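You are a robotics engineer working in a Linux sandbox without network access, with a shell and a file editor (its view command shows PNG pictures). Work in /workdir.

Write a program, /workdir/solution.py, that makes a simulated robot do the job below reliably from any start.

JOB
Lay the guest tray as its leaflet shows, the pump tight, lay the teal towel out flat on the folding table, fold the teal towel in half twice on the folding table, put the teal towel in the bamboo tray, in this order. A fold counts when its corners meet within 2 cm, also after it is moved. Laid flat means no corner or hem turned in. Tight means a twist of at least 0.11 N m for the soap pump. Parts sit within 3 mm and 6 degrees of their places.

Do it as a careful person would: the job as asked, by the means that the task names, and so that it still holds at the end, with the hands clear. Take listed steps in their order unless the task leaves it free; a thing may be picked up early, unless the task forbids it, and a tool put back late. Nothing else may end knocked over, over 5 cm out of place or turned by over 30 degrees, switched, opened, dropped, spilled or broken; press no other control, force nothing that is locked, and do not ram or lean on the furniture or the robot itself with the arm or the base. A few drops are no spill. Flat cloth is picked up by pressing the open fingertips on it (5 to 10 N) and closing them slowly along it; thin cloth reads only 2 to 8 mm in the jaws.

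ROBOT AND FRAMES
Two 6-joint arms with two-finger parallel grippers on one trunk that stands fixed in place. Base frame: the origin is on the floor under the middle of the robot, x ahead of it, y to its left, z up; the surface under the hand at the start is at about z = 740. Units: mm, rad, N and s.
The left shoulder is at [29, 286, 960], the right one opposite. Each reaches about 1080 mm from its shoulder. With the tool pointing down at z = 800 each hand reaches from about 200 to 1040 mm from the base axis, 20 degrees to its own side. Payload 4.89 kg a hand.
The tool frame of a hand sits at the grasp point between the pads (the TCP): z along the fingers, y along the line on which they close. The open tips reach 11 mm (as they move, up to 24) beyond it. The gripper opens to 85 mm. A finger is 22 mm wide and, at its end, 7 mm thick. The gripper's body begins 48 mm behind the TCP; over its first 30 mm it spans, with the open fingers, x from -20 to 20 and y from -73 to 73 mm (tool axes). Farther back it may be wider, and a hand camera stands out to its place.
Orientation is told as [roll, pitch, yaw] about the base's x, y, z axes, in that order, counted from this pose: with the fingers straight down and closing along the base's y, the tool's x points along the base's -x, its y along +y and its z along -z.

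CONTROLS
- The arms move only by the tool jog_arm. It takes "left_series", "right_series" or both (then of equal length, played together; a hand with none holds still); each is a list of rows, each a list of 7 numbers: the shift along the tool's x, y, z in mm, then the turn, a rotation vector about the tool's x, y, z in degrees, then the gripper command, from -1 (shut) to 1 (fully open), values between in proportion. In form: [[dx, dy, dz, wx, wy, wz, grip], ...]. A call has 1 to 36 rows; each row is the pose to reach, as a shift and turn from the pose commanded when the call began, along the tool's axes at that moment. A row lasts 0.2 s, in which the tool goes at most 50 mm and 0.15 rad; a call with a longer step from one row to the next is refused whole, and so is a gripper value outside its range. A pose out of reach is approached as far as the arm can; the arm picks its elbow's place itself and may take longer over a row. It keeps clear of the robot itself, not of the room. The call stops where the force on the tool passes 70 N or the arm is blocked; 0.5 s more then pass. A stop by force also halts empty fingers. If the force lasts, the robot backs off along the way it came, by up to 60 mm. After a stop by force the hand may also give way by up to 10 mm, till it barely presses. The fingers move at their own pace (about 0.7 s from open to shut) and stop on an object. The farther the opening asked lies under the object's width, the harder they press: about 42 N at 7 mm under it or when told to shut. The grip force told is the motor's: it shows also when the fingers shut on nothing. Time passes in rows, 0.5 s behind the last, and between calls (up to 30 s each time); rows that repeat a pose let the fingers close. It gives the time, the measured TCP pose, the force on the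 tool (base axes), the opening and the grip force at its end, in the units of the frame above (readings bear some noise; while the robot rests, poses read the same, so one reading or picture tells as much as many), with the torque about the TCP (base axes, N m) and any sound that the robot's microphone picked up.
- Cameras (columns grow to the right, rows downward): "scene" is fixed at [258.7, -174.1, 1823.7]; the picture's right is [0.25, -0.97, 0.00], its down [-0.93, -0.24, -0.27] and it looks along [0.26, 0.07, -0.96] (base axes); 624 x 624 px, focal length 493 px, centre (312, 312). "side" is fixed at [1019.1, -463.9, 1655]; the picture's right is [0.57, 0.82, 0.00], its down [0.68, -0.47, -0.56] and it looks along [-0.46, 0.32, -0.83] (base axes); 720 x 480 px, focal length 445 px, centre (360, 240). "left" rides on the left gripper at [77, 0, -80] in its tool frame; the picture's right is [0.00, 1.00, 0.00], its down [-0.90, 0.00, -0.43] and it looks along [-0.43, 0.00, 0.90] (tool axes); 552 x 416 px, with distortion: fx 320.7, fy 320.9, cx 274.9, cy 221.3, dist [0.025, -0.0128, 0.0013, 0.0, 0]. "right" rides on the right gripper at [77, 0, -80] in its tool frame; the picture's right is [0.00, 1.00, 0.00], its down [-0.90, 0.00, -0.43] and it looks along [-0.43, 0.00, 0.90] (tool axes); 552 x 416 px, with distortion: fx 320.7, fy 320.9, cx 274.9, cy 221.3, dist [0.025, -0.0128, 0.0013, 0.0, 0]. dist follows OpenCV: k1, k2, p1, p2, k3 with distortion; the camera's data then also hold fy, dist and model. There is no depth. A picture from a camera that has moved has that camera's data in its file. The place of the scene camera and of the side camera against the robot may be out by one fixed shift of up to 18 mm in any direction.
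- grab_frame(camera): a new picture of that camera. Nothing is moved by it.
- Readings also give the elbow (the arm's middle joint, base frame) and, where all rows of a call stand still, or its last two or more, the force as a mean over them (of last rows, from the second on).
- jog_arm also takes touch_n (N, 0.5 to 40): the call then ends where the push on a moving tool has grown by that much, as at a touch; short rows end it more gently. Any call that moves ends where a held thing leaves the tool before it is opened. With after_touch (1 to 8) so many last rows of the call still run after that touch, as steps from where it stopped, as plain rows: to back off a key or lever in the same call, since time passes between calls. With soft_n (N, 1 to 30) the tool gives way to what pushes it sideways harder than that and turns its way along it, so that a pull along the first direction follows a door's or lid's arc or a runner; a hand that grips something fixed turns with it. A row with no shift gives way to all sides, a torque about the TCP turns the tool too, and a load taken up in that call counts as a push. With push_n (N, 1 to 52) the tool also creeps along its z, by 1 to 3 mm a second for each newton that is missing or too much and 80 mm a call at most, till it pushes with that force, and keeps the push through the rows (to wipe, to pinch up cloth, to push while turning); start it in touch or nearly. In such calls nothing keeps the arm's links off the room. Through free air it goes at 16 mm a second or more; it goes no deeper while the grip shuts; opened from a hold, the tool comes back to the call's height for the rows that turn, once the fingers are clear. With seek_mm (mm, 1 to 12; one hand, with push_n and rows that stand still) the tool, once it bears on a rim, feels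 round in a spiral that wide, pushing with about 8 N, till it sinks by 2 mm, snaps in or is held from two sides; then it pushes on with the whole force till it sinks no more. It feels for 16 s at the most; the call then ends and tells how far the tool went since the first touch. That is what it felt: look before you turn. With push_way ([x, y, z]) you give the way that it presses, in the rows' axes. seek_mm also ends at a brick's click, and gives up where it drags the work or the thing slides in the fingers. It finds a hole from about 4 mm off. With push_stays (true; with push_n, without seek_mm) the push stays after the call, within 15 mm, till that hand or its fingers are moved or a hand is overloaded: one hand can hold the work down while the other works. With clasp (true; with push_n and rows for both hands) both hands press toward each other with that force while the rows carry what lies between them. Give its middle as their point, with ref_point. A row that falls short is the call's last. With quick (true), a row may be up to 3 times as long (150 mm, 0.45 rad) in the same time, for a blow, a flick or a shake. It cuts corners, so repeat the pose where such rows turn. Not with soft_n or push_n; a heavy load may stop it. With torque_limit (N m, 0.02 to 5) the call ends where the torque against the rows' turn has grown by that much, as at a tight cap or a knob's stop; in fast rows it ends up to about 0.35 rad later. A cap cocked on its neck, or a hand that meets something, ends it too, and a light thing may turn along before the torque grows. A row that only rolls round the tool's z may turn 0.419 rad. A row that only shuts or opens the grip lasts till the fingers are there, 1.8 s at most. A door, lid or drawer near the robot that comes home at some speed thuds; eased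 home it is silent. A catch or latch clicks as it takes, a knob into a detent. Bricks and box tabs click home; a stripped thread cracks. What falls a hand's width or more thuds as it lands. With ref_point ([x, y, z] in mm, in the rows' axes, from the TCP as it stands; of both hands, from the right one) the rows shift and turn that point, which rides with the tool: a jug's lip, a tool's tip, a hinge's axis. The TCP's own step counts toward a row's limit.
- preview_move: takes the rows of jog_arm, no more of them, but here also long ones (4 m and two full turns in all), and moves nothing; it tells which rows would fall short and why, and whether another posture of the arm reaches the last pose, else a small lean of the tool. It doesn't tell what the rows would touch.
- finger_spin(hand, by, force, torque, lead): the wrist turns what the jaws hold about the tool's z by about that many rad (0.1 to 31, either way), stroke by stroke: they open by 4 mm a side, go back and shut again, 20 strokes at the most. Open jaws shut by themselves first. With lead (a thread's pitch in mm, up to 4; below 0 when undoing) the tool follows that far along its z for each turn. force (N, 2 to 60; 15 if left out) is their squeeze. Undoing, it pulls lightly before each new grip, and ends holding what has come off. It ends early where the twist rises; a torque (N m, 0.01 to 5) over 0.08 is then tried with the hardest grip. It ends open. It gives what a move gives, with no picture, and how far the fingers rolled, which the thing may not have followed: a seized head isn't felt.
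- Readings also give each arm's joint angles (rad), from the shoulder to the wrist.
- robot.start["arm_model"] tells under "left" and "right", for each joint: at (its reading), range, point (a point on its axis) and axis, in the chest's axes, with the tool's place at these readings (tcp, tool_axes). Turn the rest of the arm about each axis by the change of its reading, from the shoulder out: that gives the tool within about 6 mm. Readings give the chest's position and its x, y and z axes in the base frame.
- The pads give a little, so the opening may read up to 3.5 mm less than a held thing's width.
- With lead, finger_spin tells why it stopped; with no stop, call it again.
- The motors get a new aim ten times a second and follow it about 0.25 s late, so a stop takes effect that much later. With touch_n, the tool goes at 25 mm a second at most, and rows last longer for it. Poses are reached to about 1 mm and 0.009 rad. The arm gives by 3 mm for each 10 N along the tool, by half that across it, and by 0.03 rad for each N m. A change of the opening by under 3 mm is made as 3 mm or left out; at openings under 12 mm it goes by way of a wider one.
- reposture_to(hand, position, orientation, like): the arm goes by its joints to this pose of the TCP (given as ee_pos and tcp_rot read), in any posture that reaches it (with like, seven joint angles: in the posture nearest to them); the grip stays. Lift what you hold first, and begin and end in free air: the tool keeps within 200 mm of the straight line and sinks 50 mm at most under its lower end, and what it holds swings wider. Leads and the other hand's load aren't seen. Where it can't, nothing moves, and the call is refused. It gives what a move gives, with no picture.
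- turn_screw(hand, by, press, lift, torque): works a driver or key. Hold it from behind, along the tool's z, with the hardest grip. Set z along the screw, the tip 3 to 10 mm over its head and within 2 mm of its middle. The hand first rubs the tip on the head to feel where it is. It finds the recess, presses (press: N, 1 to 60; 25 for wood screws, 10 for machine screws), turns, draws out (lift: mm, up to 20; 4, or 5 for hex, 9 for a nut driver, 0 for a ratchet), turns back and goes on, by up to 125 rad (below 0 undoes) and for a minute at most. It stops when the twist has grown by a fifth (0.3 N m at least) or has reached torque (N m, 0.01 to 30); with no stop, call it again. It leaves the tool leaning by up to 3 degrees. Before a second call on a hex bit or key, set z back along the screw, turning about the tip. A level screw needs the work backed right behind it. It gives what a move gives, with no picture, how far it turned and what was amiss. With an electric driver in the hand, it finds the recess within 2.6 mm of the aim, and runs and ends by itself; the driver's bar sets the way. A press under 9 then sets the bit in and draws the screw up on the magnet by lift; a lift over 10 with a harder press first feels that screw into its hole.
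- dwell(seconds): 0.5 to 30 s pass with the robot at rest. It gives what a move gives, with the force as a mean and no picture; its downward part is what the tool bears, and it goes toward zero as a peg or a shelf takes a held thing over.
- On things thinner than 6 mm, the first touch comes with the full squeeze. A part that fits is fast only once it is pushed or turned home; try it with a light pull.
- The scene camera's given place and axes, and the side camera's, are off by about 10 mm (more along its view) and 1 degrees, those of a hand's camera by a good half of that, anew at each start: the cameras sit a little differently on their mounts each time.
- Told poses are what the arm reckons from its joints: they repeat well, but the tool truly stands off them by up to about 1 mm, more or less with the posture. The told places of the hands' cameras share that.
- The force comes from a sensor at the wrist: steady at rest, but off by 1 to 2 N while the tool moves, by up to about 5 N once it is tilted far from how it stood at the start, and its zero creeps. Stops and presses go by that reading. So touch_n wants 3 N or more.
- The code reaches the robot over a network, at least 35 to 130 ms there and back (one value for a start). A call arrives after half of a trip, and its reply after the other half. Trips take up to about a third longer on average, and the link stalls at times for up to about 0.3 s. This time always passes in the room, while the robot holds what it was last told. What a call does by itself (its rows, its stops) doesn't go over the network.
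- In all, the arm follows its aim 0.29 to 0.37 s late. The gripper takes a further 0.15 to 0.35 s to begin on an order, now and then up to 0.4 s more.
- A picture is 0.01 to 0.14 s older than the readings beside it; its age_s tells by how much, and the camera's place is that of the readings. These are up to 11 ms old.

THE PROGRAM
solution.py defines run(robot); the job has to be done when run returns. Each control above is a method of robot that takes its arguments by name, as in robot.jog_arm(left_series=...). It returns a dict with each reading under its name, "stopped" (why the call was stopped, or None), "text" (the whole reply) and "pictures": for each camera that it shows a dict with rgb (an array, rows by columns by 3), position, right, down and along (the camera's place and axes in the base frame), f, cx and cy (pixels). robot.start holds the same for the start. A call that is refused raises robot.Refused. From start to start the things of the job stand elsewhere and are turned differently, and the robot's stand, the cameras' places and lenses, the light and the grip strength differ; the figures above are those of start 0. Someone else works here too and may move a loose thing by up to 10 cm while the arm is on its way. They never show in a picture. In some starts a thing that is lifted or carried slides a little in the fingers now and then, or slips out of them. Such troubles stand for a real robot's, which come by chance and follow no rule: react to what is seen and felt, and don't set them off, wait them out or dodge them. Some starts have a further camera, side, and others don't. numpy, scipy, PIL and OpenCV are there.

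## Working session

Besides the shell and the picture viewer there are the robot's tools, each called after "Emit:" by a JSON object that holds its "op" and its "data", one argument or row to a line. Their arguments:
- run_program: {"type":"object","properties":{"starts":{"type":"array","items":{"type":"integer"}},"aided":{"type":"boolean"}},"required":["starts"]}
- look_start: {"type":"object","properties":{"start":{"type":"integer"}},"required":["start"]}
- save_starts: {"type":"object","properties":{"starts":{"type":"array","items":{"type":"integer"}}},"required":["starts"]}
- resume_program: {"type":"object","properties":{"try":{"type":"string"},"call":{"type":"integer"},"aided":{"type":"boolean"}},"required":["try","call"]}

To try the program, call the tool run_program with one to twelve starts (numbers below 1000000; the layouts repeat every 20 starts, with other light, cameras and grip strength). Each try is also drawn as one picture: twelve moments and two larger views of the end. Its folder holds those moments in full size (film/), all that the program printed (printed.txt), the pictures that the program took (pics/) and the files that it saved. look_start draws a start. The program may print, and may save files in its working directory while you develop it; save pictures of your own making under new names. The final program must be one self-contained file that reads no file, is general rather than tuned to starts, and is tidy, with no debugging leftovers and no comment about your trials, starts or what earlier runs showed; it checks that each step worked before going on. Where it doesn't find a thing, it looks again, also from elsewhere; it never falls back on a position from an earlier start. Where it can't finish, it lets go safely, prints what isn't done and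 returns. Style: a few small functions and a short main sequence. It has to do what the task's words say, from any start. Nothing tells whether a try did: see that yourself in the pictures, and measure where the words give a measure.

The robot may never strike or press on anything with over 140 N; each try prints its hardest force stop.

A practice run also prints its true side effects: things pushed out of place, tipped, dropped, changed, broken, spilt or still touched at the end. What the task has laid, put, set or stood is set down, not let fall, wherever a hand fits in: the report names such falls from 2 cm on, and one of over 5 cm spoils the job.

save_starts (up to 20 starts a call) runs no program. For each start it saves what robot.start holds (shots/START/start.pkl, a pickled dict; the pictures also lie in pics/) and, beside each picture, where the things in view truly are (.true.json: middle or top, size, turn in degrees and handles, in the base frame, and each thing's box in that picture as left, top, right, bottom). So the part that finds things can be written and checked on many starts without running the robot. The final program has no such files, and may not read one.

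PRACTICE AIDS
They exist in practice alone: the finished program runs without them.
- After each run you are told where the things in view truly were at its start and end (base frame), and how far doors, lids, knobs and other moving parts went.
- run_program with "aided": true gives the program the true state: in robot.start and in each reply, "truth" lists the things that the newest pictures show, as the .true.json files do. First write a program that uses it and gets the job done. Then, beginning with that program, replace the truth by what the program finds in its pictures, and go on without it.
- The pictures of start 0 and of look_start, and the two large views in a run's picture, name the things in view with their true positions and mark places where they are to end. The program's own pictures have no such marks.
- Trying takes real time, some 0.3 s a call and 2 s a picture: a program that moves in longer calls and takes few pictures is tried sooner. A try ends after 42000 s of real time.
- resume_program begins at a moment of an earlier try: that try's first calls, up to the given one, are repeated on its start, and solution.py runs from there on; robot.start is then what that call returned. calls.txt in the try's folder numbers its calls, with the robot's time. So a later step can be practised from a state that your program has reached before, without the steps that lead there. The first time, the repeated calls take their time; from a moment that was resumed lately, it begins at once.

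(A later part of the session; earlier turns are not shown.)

```bash
cd /workdir && ls && wc -l src/*.py dev/*.py && cat dev/build.sh && cat src/a_base.py src/b_view.py
```

```text
dev
pics
runs
shots
solution.py
src
start0
view
    57 src/a_base.py
    48 src/b_view.py
   117 src/c_fit.py
   150 src/c_pump.py
    42 src/c_table.py
   165 src/d_rig.py
   105 src/e_survey.py
   123 src/f_parts.py
   224 src/g_pump.py
   100 src/h_outline.py
   104 src/i_cloth.py
   102 src/j_towel.py
    22 dev/colors.py
     9 dev/crop.py
    35 dev/dbg.py
    30 dev/ds.py
    11 dev/e1.py
    23 dev/e2.py
    17 dev/e3.py
    14 dev/e4.py
    18 dev/e5.py
    68 dev/lib0.py
    79 dev/lib1.py
    16 dev/montage.py
    18 dev/plot.py
    14 dev/pumps.py
    17 dev/rec.py
    20 dev/t_cal.py
    12 dev/t_det.py
    11 dev/t_det2.py
     9 dev/t_det3.py
     7 dev/t_lay.py
    10 dev/t_map.py
    11 dev/t_pd.py
    20 dev/t_pocket.py
     8 dev/t_pump.py
    13 dev/t_pump2.py
    14 dev/t_pv.py
    22 dev/t_shape.py
    38 dev/t_spout.py
     8 dev/truth_table.py
    48 dev/tw.py
  1979 total
#!/bin/bash
cd /workdir
if [ -n "$1" ]; then cat $(ls src/*.py | grep -v z_main) dev/dbg.py "$@" > solution.py; else cat src/*.py > solution.py; fi
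python3 -c "import ast;ast.parse(open('/workdir/solution.py').read())"
"""Lays the guest tray, flattens and folds the teal towel, and puts it in the bamboo tray."""
from collections import namedtuple
from itertools import combinations, product

import cv2
import numpy as np
from numpy.linalg import norm
from scipy import ndimage
from scipy.optimize import least_squares
from scipy.spatial.transform import Rotation

HANDS = ("left", "right")
TABLE = 740.0
UP = np.array([0.0, 0.0, 1.0])


class Trouble(Exception):
    """A step did not work."""


# ---------------------------------------------------------------- geometry

def unit(v):
    return np.asarray(v, float) / max(norm(v), 1e-9)


def at(xy, z):
    return np.array([xy[0], xy[1], z], float)


def heading(angle):
    return np.array([np.cos(angle), np.sin(angle)])


def bearing(v):
    return np.arctan2(v[1], v[0])


def across(v):
    return np.array([-v[1], v[0]])


def wrap(angle, period=2 * np.pi, near=0.0):
    return (angle - near + period / 2) % period - period / 2 + near


def turn(vector):
    return Rotation.from_rotvec(vector).as_matrix()


def tool_axes(yaw=0.0, pitch=0.0, roll=0.0):
    return Rotation.from_euler("xyz", [roll, pitch, yaw]).as_matrix() @ np.diag([-1.0, 1.0, -1.0])


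def placed(points, pose):
    """Points of a thing's own frame in the base frame; pose is x, y, z of its foot and its yaw."""
    return np.asarray(points, float) @ turn(UP * pose[3]).T + pose[:3]


# ---------------------------------------------------------------- pictures

class View:
    """An undistorted hand-camera picture; mount is the camera's measured offset (mm, rad)."""

    def __init__(self, picture, mount, loaded=False):
        self.focal = np.array([picture["f"], picture.get("fy", picture["f"])])
        self.centre = np.array([picture["cx"], picture["cy"]])
        lens = np.r_[np.c_[np.diag(self.focal), self.centre], [UP]]
        height, width = picture["rgb"].shape[:2]
        maps = cv2.initUndistortRectifyMap(lens, np.array(picture.get("dist", np.zeros(5)), float), None,
                                           lens, (width, height), cv2.CV_32FC1)
        self.rgb = cv2.remap(picture["rgb"].astype(np.float32), *maps, cv2.INTER_LINEAR,
                             borderMode=cv2.BORDER_REPLICATE)
        self.told = np.array(picture["position"]), np.c_[picture["right"], picture["down"], picture["along"]]
        self.mount = mount
        column, row = maps
        fingers = (row > 215) if loaded else (row > 262) & (abs(column - width / 2) > 100)
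        self.clear = ~fingers & (np.minimum(column, row) > 2) & (column < width - 3) & (row < height - 3)

    def frame(self):
        origin, axes = self.told
        return origin + axes @ self.mount[:3], axes @ turn(self.mount[3:])

    def project(self, points):
        origin, axes = self.frame()
        seen = (points - origin) @ axes
        return seen[..., :2] / np.maximum(seen[..., 2:], 1) * self.focal + self.centre

    def scale(self, points):
        """Pixels per mm at these points."""
        origin, axes = self.frame()
        return self.focal[0] / np.maximum((points - origin) @ axes[:, 2], 1)

    def level(self, colour):
        return colour(*self.rgb.transpose(2, 0, 1))

    def on_level(self, pixels, z):
        origin, axes = self.frame()
        flat = (np.asarray(pixels, float) - self.centre) / self.focal
        rays = flat @ axes[:, :2].T + axes[:, 2]
        return origin + rays * (z - origin[2]) / np.minimum(rays[..., 2:], -0.05)

    def sample(self, image, pixels):
        """Values of an image at a 2-D array of pixels; zero outside it."""
        return cv2.remap(image.astype(np.float32), pixels.astype(np.float32), None, cv2.INTER_LINEAR)
```

```bash
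cd /workdir && cat src/d_rig.py src/h_outline.py
```

```text
# ---------------------------------------------------------------- the arms

CAMERA = np.array([77.0, 0.0, -80.0])
SIDE = {"left": 1, "right": -1}
OTHER = {"left": "right", "right": "left"}
SHOULDER = {hand: np.array([60.0, 420.0 * SIDE[hand]]) for hand in HANDS}
PARK = {hand: np.array([450.0, 600.0 * SIDE[hand], 1150.0]) for hand in HANDS}
CLEAR = TABLE + 190


def spare_reach(hand, point):
    """How much farther out than point the hand reaches with the tool pointing down."""
    return 925 - (point[..., 2] - TABLE) ** 2 / 1400 - norm(point[..., :2] - SHOULDER[hand], axis=-1)


def nearer_hand(point):
    return "left" if point[1] > 0 else "right"


def swing(hand, point):
    """The tool's yaw at point when the wrist is in the middle of its range."""
    way = point[:2] - SHOULDER[hand]
    return bearing(way) + SIDE[hand] * np.arcsin(min(140 / norm(way), 1))


def tip_reach(opening):
    """How far the fingertips stand beyond the TCP at this opening."""
    return 24 - 13 * (opening / 85) ** 2.2


def split_axes(axes, near):
    """Tool axes as a lean (rotation vector about x and y) and a yaw close to near."""
    normal = np.cross(-UP, axes[:, 2])
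    lean = unit(normal) * np.arctan2(norm(normal), -axes[2, 2])
    return np.r_[lean[:2], wrap(bearing(-turn(-lean) @ axes[:, 0]), near=near)]


def view_pose(target, distance, yaw=0.0, lean=0.0):
    """The tool pose from which the camera sees target above the fingers."""
    axes = tool_axes(yaw, lean)
    return target - axes @ (distance * unit([-0.2, 0, 0.98]) + CAMERA), axes


class Rig:
    """The robot, its latest readings and what it has found out about its cameras and the table."""

    def __init__(self, robot):
        self.robot, self.state = robot, robot.start
        self.opening = {hand: 85.0 for hand in HANDS}
        self.mount = {hand: np.zeros(6) for hand in HANDS}
        self.places, self.bare, self.free = {}, None, None

    def jog(self, **arguments):
        """Tells whether the move ended at a touch that was asked for; any other stop is trouble."""
        self.state = self.robot.jog_arm(**arguments)
        stopped = self.state["stopped"]
        if stopped and ("left the tool" in stopped or not {"touch_n", "torque_limit", "seek_mm"} & set(arguments)):
            raise Trouble(stopped)
        return bool(stopped)

    def steps(self, hand, steps, **options):
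        """Plays shifts and turns given in the tool's own axes."""
        return self.jog(**{hand + "_series": [[*step, self.opening[hand] / 42.5 - 1] for step in steps]}, **options)

    def position(self, hand):
        return np.array(self.state[hand + "_ee_pos"], float)

    def axes(self, hand):
        return tool_axes(*self.state[hand + "_tcp_rot"][::-1])

    def yaw(self, hand):
        """The tool's yaw as the joints give it, not wrapped round."""
        joints = self.state[hand + "_joint angles"]
        return SIDE[hand] * (joints[6] - joints[0])

    def width(self, hand):
        return self.state[hand + "_gripper_width"]

    def force(self, hand):
        return np.array(self.state[hand + "_wrist_force"], float)

    def twisting(self, hand):
        return self.state[hand + "_ft_torque"][2]

    def look(self, hand):
        picture = self.robot.grab_frame(camera=hand)["pictures"][hand]
        return View(picture, self.mount[hand], loaded=self.width(hand) < 80)

    def plan(self, stages, pace):
        """Poses in small steps through stages, each a dict of hand: (position, axes); None keeps a value."""
        hands = list(stages[0])
        now = np.array([np.r_[self.position(hand), split_axes(self.axes(hand), self.yaw(hand))] for hand in hands])
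        steps = []
        for stage in stages:
            goal = now.copy()
            for row, hand in zip(goal, hands):
                position, axes = stage[hand]
                row[:3] = row[:3] if position is None else position
                row[3:] = row[3:] if axes is None else split_axes(axes, swing(hand, row))
                row[5] = np.clip(row[5], swing(hand, row) - 3, swing(hand, row) + 3)
            way = goal - now
            count = max(norm(way[:, :3], axis=1).max() / pace, norm(way[:, 3:], axis=1).max() / 0.11, 1)
            steps += list(np.linspace(now, goal, int(np.ceil(count)) + 1)[1:])
            now = goal
        return {hand: [(s[k, :3], turn(at(s[k, 3:], 0)) @ tool_axes(s[k, 5])) for s in steps]
                for k, hand in enumerate(hands)}

    def rows(self, hand, poses):
        position, axes = self.position(hand), self.axes(hand)
        return [[*(p - position) @ axes, *Rotation.from_matrix(axes.T @ a).as_rotvec(degrees=True),
                 self.opening[hand] / 42.5 - 1] for p, a in poses]

    def follow(self, *stages, pace=45, **options):
        """Moves through the stages; tells whether a touch ended the move."""
        plan = self.plan(stages, pace)
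        return any(self.jog(**{hand + "_series": self.rows(hand, plan[hand][first:first + 36]) for hand in plan}, **options)
                   for first in range(0, len(next(iter(plan.values()))), 36))

    def move(self, hand, position=None, axes=None, **options):
        return self.follow({hand: (position, axes)}, **options)

    def shift(self, hand, way, **options):
        return self.move(hand, self.position(hand) + way, **options)

    def settle(self, hand, position, axes, depth=0.0):
        """Works off the error of the point at this depth along the tool."""
        for _ in range(5):
            now, frame = self.position(hand), self.axes(hand)
            miss = position - now + depth * (axes - frame)[:, 2]
            twist = Rotation.from_matrix(frame.T @ axes).as_rotvec()[2]
            if norm(miss) > 15:
                raise Trouble("the arm does not get there")
            if norm(miss[:2]) < 0.35 and abs(miss[2]) < 1 and abs(twist) < 0.006:
                break
            self.move(hand, now + 0.6 * miss, frame @ turn(UP * 0.6 * twist))

    def grip(self, hand, opening, **options):
        self.opening[hand] = opening
        self.steps(hand, np.zeros((1, 6)), **options)
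        return self.width(hand)

    def fly(self, hand, position, axes):
        """Goes up, across and down to a pose."""
        now = self.position(hand)
        high = max(min(now[2], position[2]), CLEAR)
        self.follow({hand: (at(now, max(now[2], high)), None)},
                    {hand: (at(position, max(position[2], high)), axes)}, {hand: (position, axes)})

    def park(self, hand):
        if norm(self.position(hand) - PARK[hand]) > 20:
            self.fly(hand, PARK[hand], tool_axes())

    def travel(self, hand, position, axes):
        self.park(OTHER[hand])
        self.fly(hand, position, axes)

    def glance(self, hand, target, distance, yaw=0.0, lean=0.0):
        """Takes the hand's camera to where it sees target, and returns its picture."""
        position, axes = view_pose(target, distance, yaw, lean)
        position[:2] += unit(SHOULDER[hand] - position[:2]) * max(0, 10 + 250 * lean - spare_reach(hand, position))
        self.opening[hand] = 85
        self.travel(hand, position, axes)
        return self.look(hand)


# ---------------------------------------------------------------- seeing the towel

Tip = namedtuple("Tip", "point way angle")
SHEET = 300.0


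def teal(view):
    """A level that is above zero where the picture shows the towel."""
    tint = tints(view)
    tint -= table_tint(tint[view.clear])
    return np.minimum(-0.27 - tint[..., 0], tint[..., 1] + 0.2)


def footprint(views, cells, height):
    """The largest patch of cells that is teal in all the pictures that show it, and the cells that are shown."""
    level = np.full(cells.shape[:2], np.inf)
    for view in views:
        pixels = view.project(np.insert(cells, 2, TABLE + height, axis=2))
        level = np.where(view.sample(view.clear, pixels) > 0.99, np.minimum(level, view.sample(teal(view), pixels)), level)
    labels, count = ndimage.label(ndimage.binary_opening((level > 0) & (level < np.inf), iterations=2))
    patch = labels == 1 + np.argmax(np.bincount(labels.ravel(), minlength=count + 2)[1:])
    return ndimage.binary_fill_holes(patch), level < np.inf


def border(patch, cells):
    """The patch's outline, anticlockwise, as points 2 mm apart."""
    contour = max(cv2.findContours(np.uint8(patch), cv2.RETR_EXTERNAL, cv2.CHAIN_APPROX_NONE)[0], key=len)[:, 0]
    points = ndimage.gaussian_filter1d(cells[contour[:, 1], contour[:, 0]], 1.5, axis=0, mode="wrap")
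    points = points[::int(np.sign(cv2.contourArea(np.float32(points), True)))]
    along = np.cumsum(norm(points - np.roll(points, 1, 0), axis=1))
    return np.array([np.interp(np.arange(0, along[-1], 2), along, each, period=along[-1]) for each in points.T]).T


def area(outline):
    return cv2.contourArea(np.float32(outline))


def tips(outline):
    """The outline's sharp points, each with the way in which it points and its angle."""
    ahead, behind = (np.roll(outline, steps, 0) - outline for steps in (-18, 18))
    angle = (bearing(behind.T) - bearing(ahead.T)) % (2 * np.pi)
    sharp = np.flatnonzero((angle == ndimage.minimum_filter1d(angle, 21, mode="wrap")) & (angle < 2.35))
    return [Tip(outline[k], -unit(unit(ahead[k]) + unit(behind[k])), angle[k]) for k in sharp]


def pair_poses(middle, z, gap, angle=0.0):
    """The hands on either side of middle, with their cameras outward."""
    return {hand: (at(middle + SIDE[hand] * gap / 2 * across(heading(angle)), z), tool_axes(angle - SIDE[hand] * np.pi / 2))
            for hand in HANDS}


def see_towel(rig, height=4.0):
    """The towel's outline from both hand cameras; looks over the whole table if need be."""
    for _ in range(4):
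        middle = rig.places["towel"]
        rig.opening = {hand: 85.0 for hand in HANDS}
        rig.follow({hand: (at(rig.position(hand), max(rig.position(hand)[2], CLEAR)), None) for hand in HANDS},
                   pair_poses(middle, TABLE + 420, 280))
        cells = table_grid(middle, 330, 1.5)
        patch, shown = footprint([rig.look(hand) for hand in HANDS], cells, height)
        if patch.sum() < 4000:
            patch, cells = footprint(overview(rig), CELLS, 20)[0], CELLS
            rig.places["towel"] = cells[patch].mean(0) if patch.any() else middle
            continue
        rig.places["towel"] = cells[patch].mean(0)
        if ndimage.binary_erosion(shown, iterations=3)[patch].all() and norm(rig.places["towel"] - middle) < 90:
            return border(patch, cells)
    raise Trouble("the towel is not to be seen")


def work_spot(rig):
    """The middle of the widest free square of table that both hands reach; notes where the table is free."""
    towel = footprint(overview(rig), CELLS, 10)[0]
    if towel.any():
        rig.places["towel"] = CELLS[towel].mean(0)
    rig.free = room(ndimage.binary_fill_holes(ndimage.binary_closing(rig.bare | towel, iterations=5)))
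    spare = np.min([spare_reach(hand, np.insert(CELLS, 2, CLEAR, axis=2)) for hand in HANDS], 0)
    worth = ndimage.distance_transform_cdt(rig.free) * CELL + np.minimum(spare - 160, 0)
    worth = ndimage.gaussian_filter(worth - 2 * (CELLS[..., 0] - far_limit(rig) + 150).clip(0), 12)
    return CELLS[np.unravel_index(worth.argmax(), worth.shape)]


def room_at(rig, points):
    """How far the nearest of these points is from whatever else stands on the table, or from its edge."""
    return ndimage.map_coordinates(rig.free, ((points - CELLS[0, 0]) / CELL).T, order=1).min()


def square_of(outline):
    """The middle, side lengths and heading of the smallest rectangle round the outline."""
    middle, sides, angle = cv2.minAreaRect(np.float32(outline))
    quarters = round(angle / 90)
    return np.array(middle), np.roll(sides, quarters), np.radians(angle - 90 * quarters)


def corners(outline):
    """The outline's outermost points: near right, far right, far left, near left."""
    angle = square_of(outline)[2]
    return np.array([outline[np.argmax(outline @ heading(angle + eighth * np.pi / 4))] for eighth in (-3, -1, 1, 3)])
```

```bash
cd /workdir && cat src/i_cloth.py src/j_towel.py dev/e5.py dev/rec.py dev/dbg.py
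```

```text
# ---------------------------------------------------------------- handling cloth

Grip = namedtuple("Grip", "tip point yaw level")


def shifted(poses, way):
    return {hand: (position + way, axes) for hand, (position, axes) in poses.items()}


def raised(rig, hands, z):
    return {hand: (at(rig.position(hand), z), None) for hand in hands}


def set_jaws(rig, hands, opening, wait=0, **options):
    """Opens or shuts these hands together, after standing still for wait rows."""
    rows = {hand + "_series": [[0] * 6 + [width / 42.5 - 1] for width in [rig.opening[hand]] * wait + [opening] * 2]
            for hand in hands}
    rig.opening.update({hand: opening for hand in hands})
    rig.jog(**rows, **options)


def pinch(rig, poses, opening):
    """Presses the open fingertips on the cloth under these poses, shuts them and lifts a little."""
    if len(poses) == 1:
        rig.park(OTHER[next(iter(poses))])
    rig.opening.update({hand: opening for hand in poses})
    rig.follow(*({hand: (at(position, z), axes) for hand, (position, axes) in poses.items()} for z in (CLEAR + 30, TABLE + 75)))
    for hand, (position, axes) in poses.items():
        if norm(rig.position(hand) - at(position, TABLE + 75)) > 12:
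            raise Trouble("the arm does not get there")
        rig.move(hand, at(position, TABLE + 5), axes, touch_n=4)
    set_jaws(rig, poses, 0, wait=2, push_n=7)
    note("pinched", [(rig.position(hand)[2], rig.width(hand)) for hand in poses])
    rig.follow(raised(rig, poses, TABLE + 90), pace=20)
    if min(rig.width(hand) for hand in poses) < 2:
        raise Trouble("the fingers did not get the cloth")


def lay(rig, poses, way, hang):
    """Draws the cloth, which hangs down by hang, along way onto the table, till the hands are at poses; lets go."""
    rig.follow(shifted(poses, at(-way * (hang + 25), hang + 40)), pace=30)
    rig.follow(shifted(poses, at(-way * (hang + 10), hang + 5)), shifted(poses, at(-way * 15, 10)), poses, pace=20)
    set_jaws(rig, poses, 45)
    rig.follow(raised(rig, poses, CLEAR), pace=25)


def hand_fits(rig, point, yaw):
    """Whether the fingers find free table at point, and the hand keeps clear of the bottle and its pump."""
    axes = tool_axes(yaw)[:2, :2].T
    fingers, hull = np.array(list(product((-13, 13), (-32, 32)))), np.array([[0, 0], [85, 0], [0, 50], [0, -50]])
    return room_at(rig, point + fingers @ axes) > 4 and norm(point + hull @ axes - neck(rig)[:2], axis=1).min() > 62


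def tip_grips(rig, pair):
    """For each hand its tip, where and at what yaw it pinches, and its yaw beside the other hand; None if one does not fit."""
    pair = sorted(pair, key=lambda tip: -tip.point[1])
    angle, grips = bearing(pair[0].point - pair[1].point) - np.pi / 2, {}
    for hand, tip, level in [(hand, tip, side * SIDE[hand] * np.pi / 2) for hand, tip in zip(HANDS, pair) for side in (1, -1)]:
        point, yaw = tip.point - 15 * tip.way, wrap(bearing(tip.way) + np.pi / 2, np.pi, level + angle)
        if abs(yaw - swing(hand, point)) < 2.8 and spare_reach(hand, at(point, CLEAR)) > 30 and hand_fits(rig, point, yaw):
            grips[hand] = Grip(tip, point, yaw, level)
    return grips if len(grips) == 2 and norm(pair[0].point - pair[1].point) > 215 else None


def pair_worth(grips):
    """How much the two tips look like neighbouring corners."""
    pair = [grips[hand].tip for hand in HANDS]
    line = pair[0].point - pair[1].point
    slants = [np.arccos(np.clip(sign * unit(line) @ tip.way, -1, 1)) for sign, tip in zip((1, -1), pair)]
    return -abs(norm(line) - 295) / 30 - sum(abs(slant - np.pi / 4) for slant in slants) - sum(abs(tip.angle - 1.6) for tip in pair)


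def stretch(rig):
    """Parts the hands till the cloth between them is taut; gives their distance."""
    way = unit(rig.position("left") - rig.position("right"))
    middle = (rig.position("left") + rig.position("right")) / 2
    rig.follow({hand: (middle + SIDE[hand] * 190 * way, None) for hand in HANDS}, touch_n=4)
    return norm(rig.position("left") - rig.position("right"))


def spread(rig, spot, grips):
    """Lifts the towel by two tips, stretches it between them and lays it on the work spot."""
    pinch(rig, {hand: (grip.point, tool_axes(grip.yaw)) for hand, grip in grips.items()}, 45)
    rig.follow(raised(rig, HANDS, TABLE + 380), pace=30)
    rig.follow({hand: (at(spot + [0, SIDE[hand] * 105], TABLE + 380), tool_axes(grips[hand].level)) for hand in HANDS}, pace=30)
    gap = stretch(rig) - 4
    note("stretched", gap, [rig.width(hand) for hand in HANDS])
    slant, hang, ahead = (0.8, 210, 0) if gap > 310 else (0, 280, 120)
    way = heading(slant) * np.sign(across(grips["right"].point - grips["left"].point) @ sum(grip.tip.way for grip in grips.values()))
    lay(rig, {hand: (position, tool_axes(grips[hand].level + slant))
              for hand, (position, _) in pair_poses(spot + ahead * way, TABLE + 30, min(gap, 365), slant).items()}, way, hang)


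def draw_out(rig, spot, outline):
    """Lifts the towel with one hand, as near to its edge as the hand fits, and draws it out aslant over the work spot."""
    middle, way = outline.mean(0), heading(-0.75 * np.pi)
    points = [middle + share * (tip.point - middle) for share in (0.85, 0.6) for tip in sorted(tips(outline), key=lambda tip: tip.angle)]
    point = next((point for point in points if hand_fits(rig, point, 0)), middle)
    hand = nearer_hand(point)
    pinch(rig, {hand: (point, tool_axes())}, 45)
    rig.follow(raised(rig, [hand], TABLE + 450), pace=30)
    lay(rig, {hand: (at(spot + 140 * way, TABLE + 40), tool_axes(-np.pi / 4))}, way, 360)


# ---------------------------------------------------------------- flattening, folding and laying in the towel

SHEAR = 11.0


def sides_of(outline):
    ends = corners(outline)
    return norm(np.roll(ends, -1, 0) - ends, axis=1)


def is_flat(rig, outline):
    """Whether the towel lies open, squarely and on nothing but the table."""
    ends = corners(outline)
    sharp = sum(tip.angle < 1.85 and norm(ends - tip.point, axis=1).min() < 8 for tip in tips(outline))
    skew = abs(norm(ends[0] - ends[2]) - norm(ends[1] - ends[3]))
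    note("flat?", sharp, sides_of(outline), area(outline) / SHEET ** 2, skew, square_of(outline)[2], room_at(rig, outline))
    return (sharp == 4 and sides_of(outline).min() > 0.94 * SHEET and area(outline) > 0.96 * SHEET ** 2 and skew < 25
            and abs(square_of(outline)[2]) < 0.2 and room_at(rig, outline) > 5)


def flatten(rig, spot):
    """Lifts and lays the towel, each time by the tips most like two corners, till it lies flat."""
    for lift in range(12):
        outline = see_towel(rig)
        if is_flat(rig, outline):
            return outline
        choices = list(filter(None, (tip_grips(rig, pair) for pair in combinations(tips(outline), 2))))
        if choices and lift % 5 < 4:
            grips = max(choices, key=pair_worth)
            record(rig, outline, pair=[tuple(g.tip) for g in grips.values()], act=2)
            spread(rig, spot, grips)
        else:
            record(rig, outline, act=1)
            draw_out(rig, spot, outline)
    raise Trouble("the towel does not come to lie flat")


def edge_ahead(view, point, way, height):
    """How far along way from point the towel's edge lies, in a narrow band."""
    along = np.arange(-70, 40, 0.5)
    cells = point + along[None, :, None] * way + np.arange(-10, 11, 2)[:, None, None] * across(way)
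    pixels = view.project(np.insert(cells, 2, TABLE + height, axis=2))
    towel = np.median(view.sample(teal(view), pixels), 0) > 0
    last = np.flatnonzero(towel).max(initial=0)
    if not (0 < last < len(along) - 6 and view.sample(view.clear, pixels)[:, last].mean() > 0.5):
        raise Trouble("the towel's lower edge is not to be seen")
    return along[last]


def flip(rig, grips, goals, marks, way, height, short):
    """Scoops up an edge at grips (point and yaw for each hand) and carries it over along way, toward goals.

    The edge that stays is measured at marks on the way; the hands let go short of it, as the held edge unrolls.
    """
    def poses(points, back, z, roll):
        return {hand: (at(points[hand] - back * way, TABLE + z), turn(roll * at(across(way), 0)) @ tool_axes(yaw))
                for hand, (_, yaw) in grips.items()}

    pinch(rig, poses({hand: point for hand, (point, _) in grips.items()}, 0, 0, -0.17), 45 + height)
    rig.follow(poses(goals, 230, 110, 0), poses(goals, 170, 130, 0), pace=15)
    moved = {hand: edge_ahead(rig.look(hand), marks[hand], way, height) for hand in grips}
    note("moved", moved, [rig.width(hand) for hand in grips], np.array(rig.tw["own_corners"]).astype(int).tolist())
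    goals = {hand: goals[hand] + moved[hand] * way for hand in grips}
    rig.follow(poses(goals, short + 40, 100, 0.2), poses(goals, short, 48 + height / 2, 0.3), pace=15)
    set_jaws(rig, grips, 45, wait=2)
    rig.follow(raised(rig, grips, CLEAR), pace=25)


def fold_toward(rig, outline):
    """Brings the far hem onto the near one, shifted by half of what the inner layer will gain in the next fold."""
    near_right, far_right, far_left, near_left = corners(outline)
    way = -heading(square_of(outline)[2])
    left, grips, goals, marks = -across(way), {}, {}, {}
    for hand, far, near in (("left", far_left, near_left), ("right", far_right, near_right)):
        inward = -SIDE[hand] * 20 * left
        grips[hand] = (far + inward + 13 * way, bearing(-way) - np.pi / 2)
        goals[hand], marks[hand] = near + inward + SHEAR * left, near + inward
    flip(rig, grips, goals, marks, way, 4, 42)


def fold_across(rig, outline):
    """Brings the right end onto the left one."""
    near_right, far_right, far_left, near_left = corners(outline)
    way = unit(near_left - near_right)
    inward = across(way) * (across(way) @ (far_right - near_right)) * 0.45
    flip(rig, {"right": (near_right + inward + 15 * way, bearing(way) - np.pi / 2)}, {"right": near_left + inward},
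         {"right": near_left + 0.3 * inward}, way, 10, 43)


def lay_in(rig, outline):
    """Draws the folded towel by its spine over the tray's rim into the large compartment."""
    tray = view_tray(rig)
    near_right, far_right, far_left, near_left = corners(outline)
    way = across(unit(far_right - near_right))
    grip, yaw = (near_right + far_right) / 2 + 16 * way, bearing(way) - np.pi / 2
    pinch(rig, {"right": (grip, turn(-0.17 * at(across(way), 0)) @ tool_axes(yaw))}, 60)
    path = [(-46, 135, 78), (-46, -45, 72), (-46, -62, 45)]
    rig.follow(*({"right": (placed(point, tray), tool_axes(tray[3]))} for point in path), pace=20)
    set_jaws(rig, ["right"], 55)
    rig.follow(raised(rig, ["right"], CLEAR), pace=25)

def run(robot):
    rig=Rig(robot)
    attempt(rig,survey,tries=2)
    rig.spot=spot=work_spot(rig); note('spot',spot,room_at(rig,spot[None])); np.save('free.npy',rig.free)
    for k in range(3):
        if rig.state['time_s']>620: break
        try:
            o=flatten(rig,spot); record(rig,o,act='flat')
            fold_toward(rig,o); o=see_towel(rig,8); record(rig,o,act='fold1')
            fold_across(rig,o); o=see_towel(rig,14); record(rig,o,act='fold2')
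            if k==0:
                lay_in(rig,o); rig.places['towel']=placed([-46,0,0],rig.places[TRAY.name])[:2]
                v=[rig.glance('right',at(rig.places['towel'],760),330,y) for y in (0,1.5)]
                cells=table_grid(rig.places['towel'],200,1.5); o=border(footprint(v,cells,18)[0],cells); record(rig,o,act='tray')
            draw_out(rig,spot,o); rig.places['towel']=spot
        except (Trouble,robot.Refused) as t:
            note('trouble',t); free_hands(rig)

DATA=[]
_look=Rig.look
def look(rig,hand):
    r=rig.robot.grab_frame(camera=hand); t=r.get('truth') or []
    rig.tw=next((x for x in (t['things'] if isinstance(t,dict) else t) if x['name']=='teal towel'),getattr(rig,'tw',None))
    v=View(r['pictures'][hand],rig.mount[hand],loaded=rig.width(hand)<80); rig.views=getattr(rig,'views',[])[-1:]+[v]
    return v
Rig.look=look
def record(rig,outline,**k):
    spot=outline.mean(0) if k.get('act')=='tray' else rig.spot; cells=table_grid(spot,300,1.5); ims=[]
    for v in rig.views:
        px=v.project(np.insert(cells,2,TABLE+4,axis=2)); ims.append(np.uint8(v.sample(v.rgb,px)*(v.sample(v.clear,px)>0.99)[...,None]))
    DATA.append(dict(outline=outline,spot=spot,tw=rig.tw,ims=ims,t=rig.state['time_s'],**k)); pickle.dump(DATA,open('data.pkl','wb'))
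    DATA[-1]['views']=[(v.told,v.mount.copy(),v.focal,v.centre,np.uint8(v.rgb)) for v in rig.views]
    pickle.dump(DATA,open('data.pkl','wb'))
    note('seen',k.get('act'),'open',rig.tw['lies_open'],'top',rig.tw['top_z'],'sides',np.round(sides_of(outline)),np.array(rig.tw['own_corners']).astype(int).tolist())


# ---- development aids
import pickle
def log(*a):
    with open('log.txt','a') as f: print(*[np.round(x,2).tolist() if isinstance(x,(np.ndarray,float,np.floating)) else x for x in a],file=f)
def st(rig,h,tag=''):
    l=rig.state; log(tag,h,'t',l['time_s'],l[h+'_ee_pos'],l[h+'_tcp_rot'],'F',l[h+'_wrist_force'],'T',l[h+'_ft_torque'],'w',l[h+'_gripper_width'],l[h+'_grasp_force'],(l['stopped'] or '')[:90],{k:v for k,v in l.items() if 'sound' in k or 'heard' in k} or '')
TRUTH={}
def truth(rig,cam='scene'):
    r=rig.robot.grab_frame(camera=cam); t=r.get('truth') or []
    for x in (t['things'] if isinstance(t,dict) else t):
        if 'centre' in x: TRUTH[x['name']]=x
    return TRUTH
def tpose(t): return np.array([*t['centre'][:2],t['foot_top_z'][0],np.radians(t['yaw']+90)])
def tshow(rig,*names,cam='scene'):
    truth(rig,cam)
    for n in names: log('  truth',n,{k:v for k,v in TRUTH.get(n,{}).items() if k not in('name','size','box')})
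RIG=[]
def note(*a): log('%6.1f'%RIG[0].state['time_s'],*a)
_init=Rig.__init__
def _i(s,r): _init(s,r); RIG[:]=[s]
Rig.__init__=_i
def tbrief(rig,*names,cam='scene'):
    truth(rig,cam)
    for n in names:
        t=TRUTH.get(n)
        if t: log('   truth',n,t['centre'],'yaw',t['yaw']+90,'tilt',t.get('tilt'),t['foot_top_z'])
_note=note
def note(*a):
    _note(*a)
    if a[0] in ('stroke','dropped') or (a[0]=='sought' and len(a)>3):
        rig=RIG[0]; h=min(HANDS,key=lambda h:rig.position(h)[2]); truth(rig,h); t=TRUTH['soap pump']; b=TRUTH['square soap bottle']
        log('       pump',np.round(np.array(t['centre'][:2])+8.5*heading(np.radians(t['yaw']+90))-b['centre'][:2],0),'yaw',wrap(t['yaw']-b['yaw'],360),'tilt',t['tilt'],t['foot_top_z'],'bottle',b['centre'],np.round(rig.position(h)[:2]-b['centre'][:2],1))
```

```bash
cd /workdir && cat src/c_table.py src/e_survey.py src/f_parts.py
```

```text
# ---------------------------------------------------------------- the table top

CELL = 4.0
CELLS = table_grid((650, 0), 720, CELL)


def tints(view):
    """Each pixel's log red/green, log blue/green and log brightness."""
    red, green, blue = np.log(cv2.GaussianBlur(view.rgb, (0, 0), 1.0) + 4).transpose(2, 0, 1)
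    return np.dstack([red - green, blue - green, green])


def table_tint(tint):
    """The commonest bluish grey among these tints."""
    span = np.arange(-0.35, 0.36, 0.01)
    counts = np.histogram2d(tint[:, 0], tint[:, 1], [span, span])[0] * (span[None, 1:] > span[1:, None])
    best = span[list(peaks(ndimage.gaussian_filter(counts, 2), 5, 1)[0])] + 0.005
    return np.median(tint[norm(tint[:, :2] - best, axis=1) < 0.05], 0)


def bare_cells(view):
    """The cells in which this picture shows the bare table."""
    pixels = view.project(np.insert(CELLS, 2, TABLE, axis=2))
    tint, seen = view.sample(tints(view), pixels), view.sample(view.clear, pixels) > 0.99
    tint -= table_tint(tint[seen])
    blue = ndimage.uniform_filter(tint[..., 1] - tint[..., 0], 3)
    green = ndimage.uniform_filter(tint[..., 1] + tint[..., 0], 3)
    return seen & (blue > -0.09) & (blue < 0.2) & (abs(green) < 0.16) & (tint[..., 2] < 0.35) & (tint[..., 2] > -0.7)


def bare_table(views):
    """The largest stretch of bare table in these pictures."""
    cells = ndimage.binary_opening(np.any([bare_cells(view) for view in views], 0), iterations=2)
    labels, count = ndimage.label(cells)
    return labels == 1 + np.argmax(np.bincount(labels.ravel(), minlength=count + 2)[1:])


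def room(cells):
    """Each cell's distance from the nearest cell that is not among cells."""
    return ndimage.distance_transform_edt(cells) * CELL


# ---------------------------------------------------------------- finding things

def attempt(rig, step, *arguments, tries=6):
    """Repeats a step until it has worked, freeing the hands after each trouble."""
    for left in range(tries, 0, -1):
        try:
            return step(rig, *arguments)
        except (Trouble, rig.robot.Refused) as trouble:
            note("trouble", step.__name__, trouble)
            free_hands(rig)
            if left == 1:
                raise
            overview(rig)


def lookouts(near):
    """Places to look at: near first, then the whole table."""
    spots = [np.array(spot, float) for spot in product((430, 680), (-520, -180, 160, 500))]
    return [at(spot, TABLE + 20) for spot in [near, *sorted(spots, key=lambda spot: norm(spot - near[:2]))]]


def search(rig, shape):
    """A rough pose of the shape, wherever it is on the table."""
    guess = rig.places.get(shape.name)
    for lean, spot in product((0.1, -0.3), lookouts(np.array([550.0, 0.0]) if guess is None else guess)):
        pose = detect(rig.glance(nearer_hand(spot), spot, 430, 0, lean), shape, TABLE + 2 * (shape is not TRAY))
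        if pose is not None:
            return pose
    raise Trouble(f"the {shape.name} is not to be seen")


def overview(rig):
    """Four pictures that cover the table; notes where it is bare."""
    views = []
    for pitch in (0.33, -0.1):
        rig.opening = {hand: 85.0 for hand in HANDS}
        rig.follow({hand: (at(rig.position(hand), max(rig.position(hand)[2], CLEAR)), None) for hand in HANDS},
                   {hand: (np.array([610, 265 * SIDE[hand], 1270]), tool_axes(0, pitch)) for hand in HANDS})
        views += [rig.look(hand) for hand in HANDS]
    rig.bare = bare_table(views)
    return views


def measure_camera(rig, hand, shapes, distance):
    """Finds how the hand's camera really sits, from pictures of things taken from several sides."""
    poses = np.array([rig.places[shape.name] for shape in shapes])
    target = at(poses.mean(0), TABLE + 20)
    rig.mount[hand][:] = 0
    views = [rig.glance(hand, target, distance * share, yaw, lean)
             for yaw, lean, share in ((-1.2, 0, 1), (0, -0.2, 0.95), (0, 0.2, 0.7), (1.2, 0, 1), (np.pi / 2, 0.1, 0.7))]
    found = [(shape, detect(views[1], shape, pose[2], pose)) for shape, pose in zip(shapes, poses)]
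    found = [(shape, pose) for shape, pose in found if pose is not None]
    poses, share = calibrate(views, found) if found else ([], 0)
    note("calibration", hand, share, rig.mount[hand] * [1, 1, 1, 1000, 1000, 1000], len(found))
    if share < 0.5:
        rig.mount[hand][:] = 0
        raise Trouble(f"the {hand} camera's pictures do not agree")
    rig.places.update({shape.name: pose for (shape, _), pose in zip(found, poses)})


def survey(rig):
    """Finds the trays' things and the bare table, and measures both hand cameras."""
    views = overview(rig)
    for shape in (TRAY, BOTTLE, DISH, SOAP):
        poses = (detect(view, shape, TABLE + 4 * (shape is not TRAY)) for view in views)
        pose = next((pose for pose in poses if pose is not None), None)
        rig.places[shape.name] = search(rig, shape) if pose is None else pose
    measure_camera(rig, "right", [TRAY], 430)
    measure_camera(rig, "left", [BOTTLE, DISH, SOAP], 330)
    rig.places["pump"] = rig.places[DISH.name]


def close_views(rig, hand, target):
    return [rig.glance(hand, target, 240, 0, lean) for lean in (0.15, -0.3)]


def locate(rig, shape, choose_hand):
    """The shape's pose from two close pictures, and the hand that took them."""
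    for _ in range(3):
        guess = rig.places[shape.name]
        hand = choose_hand(guess)
        views = close_views(rig, hand, guess[:3] + UP * shape.size[2])
        starts = [guess] + blobs(views[0], shape, TABLE + 6)
        pose, share = max((fit_pose(views, shape, start, 1) for start in starts), key=lambda fit: fit[1])
        note("locate", shape.name, hand, pose, share)
        rig.places[shape.name] = pose if share > 0.5 else search(rig, shape)
        if share > 0.5 and norm(pose[:2] - guess[:2]) < 50 and choose_hand(pose) == hand:
            return pose, hand
    raise Trouble(f"the {shape.name} is not seen well enough to be gripped")


def view_tray(rig):
    """Takes the bamboo tray's pose anew."""
    for _ in range(3):
        tray = rig.places[TRAY.name]
        views = [rig.glance("right", placed([ahead, 0, 20], tray), distance, tray[3] + yaw, lean)
                 for ahead, distance, yaw, lean in ((90, 280, 0, -0.25), (60, 300, np.pi / 2, 0))]
        pose, share = fit_pose(views, TRAY, tray)
        note("tray", pose, share)
        rig.places[TRAY.name] = pose if share > 0.6 else search(rig, TRAY)
        if share > 0.6:
            return pose
    raise Trouble("the bamboo tray is not seen well enough")


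# ---------------------------------------------------------------- bottle, dish and soap

Part = namedtuple("Part", "shape place rim grip")
BOTTLE_PART = Part(BOTTLE, (110.9, 60, 5), 15, 62)
DISH_PART = Part(DISH, (110.9, -42, 5), 15, 34)
SOAP_PART = Part(SOAP, (110.9, -42, 27), 5, 30)
ABOVE = TABLE + 120


def far_limit(rig):
    """How far ahead the table is free of the leaflet."""
    return rig.places[TRAY.name][0] + 175


def free_spot(rig, hands):
    """The roomiest spot of bare table that these hands reach."""
    cells = np.insert(CELLS, 2, CLEAR + 50, axis=2)
    spare = np.min([spare_reach(hand, cells) for hand in hands], 0)
    worth = room(rig.bare) - 0.03 * abs(CELLS[..., 1]) + np.minimum(spare - 20, 0) - 0.5 * (CELLS[..., 0] - far_limit(rig) + 110).clip(0)
    return CELLS[np.unravel_index(worth.argmax(), worth.shape)]


def let_go(rig, hand):
    rig.grip(hand, min(85, rig.width(hand) + 16))
    rig.move(hand, at(rig.position(hand), max(rig.position(hand)[2] + 60, CLEAR)))


def set_aside(rig, hand, tipped=False):
    """Puts what the hand holds on a free spot that both hands reach, tipped over toward the camera's side up if asked."""
    spot = free_spot(rig, HANDS)
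    axes = tool_axes(SIDE[hand] * np.pi / 2, 1.1) if tipped else tool_axes(rig.yaw(hand))
    position = at(spot - 35 * axes[:2, 2], ABOVE)
    rig.travel(hand, position, axes)
    rig.move(hand, at(position, TABLE + 10), touch_n=4)
    let_go(rig, hand)
    return at(spot, TABLE)


def free_hands(rig):
    """Sets down whatever is still held, and lifts both hands clear."""
    for hand in HANDS:
        try:
            if rig.opening[hand] == 0 and rig.width(hand) > 2:
                set_aside(rig, hand)
        except (Trouble, rig.robot.Refused):
            pass
        let_go(rig, hand)


def squeeze(rig, hand, width):
    """Shuts the fingers on a thing of this width."""
    if abs(rig.grip(hand, 0) - width + 1) > 3:
        note("width", rig.width(hand), width)
        rig.grip(hand, min(85, width + 20))
        raise Trouble("the fingers did not close on the thing")


def close_on(rig, hand, position, axes, width):
    """Lowers the open hand round a thing of this width and grips it."""
    rig.opening[hand] = min(85, width + 22)
    rig.travel(hand, position - max(45, ABOVE - position[2]) * axes[:, 2], axes)
    if rig.move(hand, position, axes, touch_n=6):
        raise Trouble("the fingers met something on their way down")
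    rig.settle(hand, position, axes)
    squeeze(rig, hand, width)


def insert(rig, hand, part):
    """Lowers the held part into its place, feeling for it if it meets the rim."""
    tray = rig.places[TRAY.name]
    seat, axes = placed(part.place, tray) + UP * part.grip, tool_axes(tray[3] + np.pi / 2)
    rig.travel(hand, at(seat, CLEAR), axes)
    rig.move(hand, seat + UP * (part.rim + 25), axes)
    if not rig.move(hand, seat + UP * (part.rim + 3), axes, touch_n=6):
        rig.settle(hand, seat + UP * (part.rim + 3), axes, part.grip)
        rig.shift(hand, -UP * (part.rim + 12), touch_n=6)
    note("inserted", part.shape.name, rig.position(hand) - seat)
    if part.rim > 10 and rig.position(hand)[2] > seat[2] + 7:
        rig.steps(hand, np.zeros((3, 6)), push_n=10, seek_mm=4)
        note("sought", rig.position(hand) - seat, rig.state["stopped"])
    if rig.position(hand)[2] > seat[2] + 12:
        rig.move(hand, at(seat, CLEAR))
        rig.places[part.shape.name] = np.r_[set_aside(rig, hand), tray[3]]
        raise Trouble(f"the {part.shape.name} did not go into its place")
    rig.places[part.shape.name] = np.r_[placed(part.place, tray), tray[3]]
    let_go(rig, hand)


def is_seated(rig, part):
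    tray = view_tray(rig)
    showing = part.shape._replace(size=np.subtract(part.shape.size, UP * part.rim))
    goal = np.r_[placed(part.place, tray) + UP * part.rim, tray[3]]
    pose, share = fit_pose(close_views(rig, "right", goal[:3] + UP * showing.size[2]), showing, goal, 1)
    note("seated", part.shape.name, (pose - goal) * [1, 1, 1, 57.3], share)
    rig.places[part.shape.name] = (pose + goal) / 2 - np.r_[UP * part.rim, 0]
    return share > 0.5 and norm(pose[:2] - goal[:2]) < 2.5 and pose[2] < goal[2] + 6 and abs(pose[3] - goal[3]) < 0.08


def carrier(point):
    """The hand that takes a thing from point: the right one if it reaches that far."""
    return "right" if spare_reach("right", at(point, CLEAR)) > 10 else "left"


def pick_part(rig, part):
    pose, hand = locate(rig, part.shape, carrier)
    pose[3] = wrap(pose[3], np.pi / 2 if part.shape is BOTTLE else np.pi)
    close_on(rig, hand, pose[:3] + UP * part.grip, tool_axes(pose[3] + np.pi / 2), part.shape.size[0])
    rig.move(hand, at(pose, CLEAR))
    return hand, pose


def lay_part(rig, part):
    """Brings a part to its place in the bamboo tray, by way of the table if neither hand reaches both."""
    view_tray(rig)
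    hand, pose = pick_part(rig, part)
    if spare_reach(hand, at(placed(part.place, rig.places[TRAY.name]), CLEAR)) < 10:
        rig.places[part.shape.name] = np.r_[set_aside(rig, hand), pose[3]]
        hand, _ = pick_part(rig, part)
    insert(rig, hand, part)
    if not is_seated(rig, part):
        raise Trouble(f"the {part.shape.name} does not sit in its place")
```

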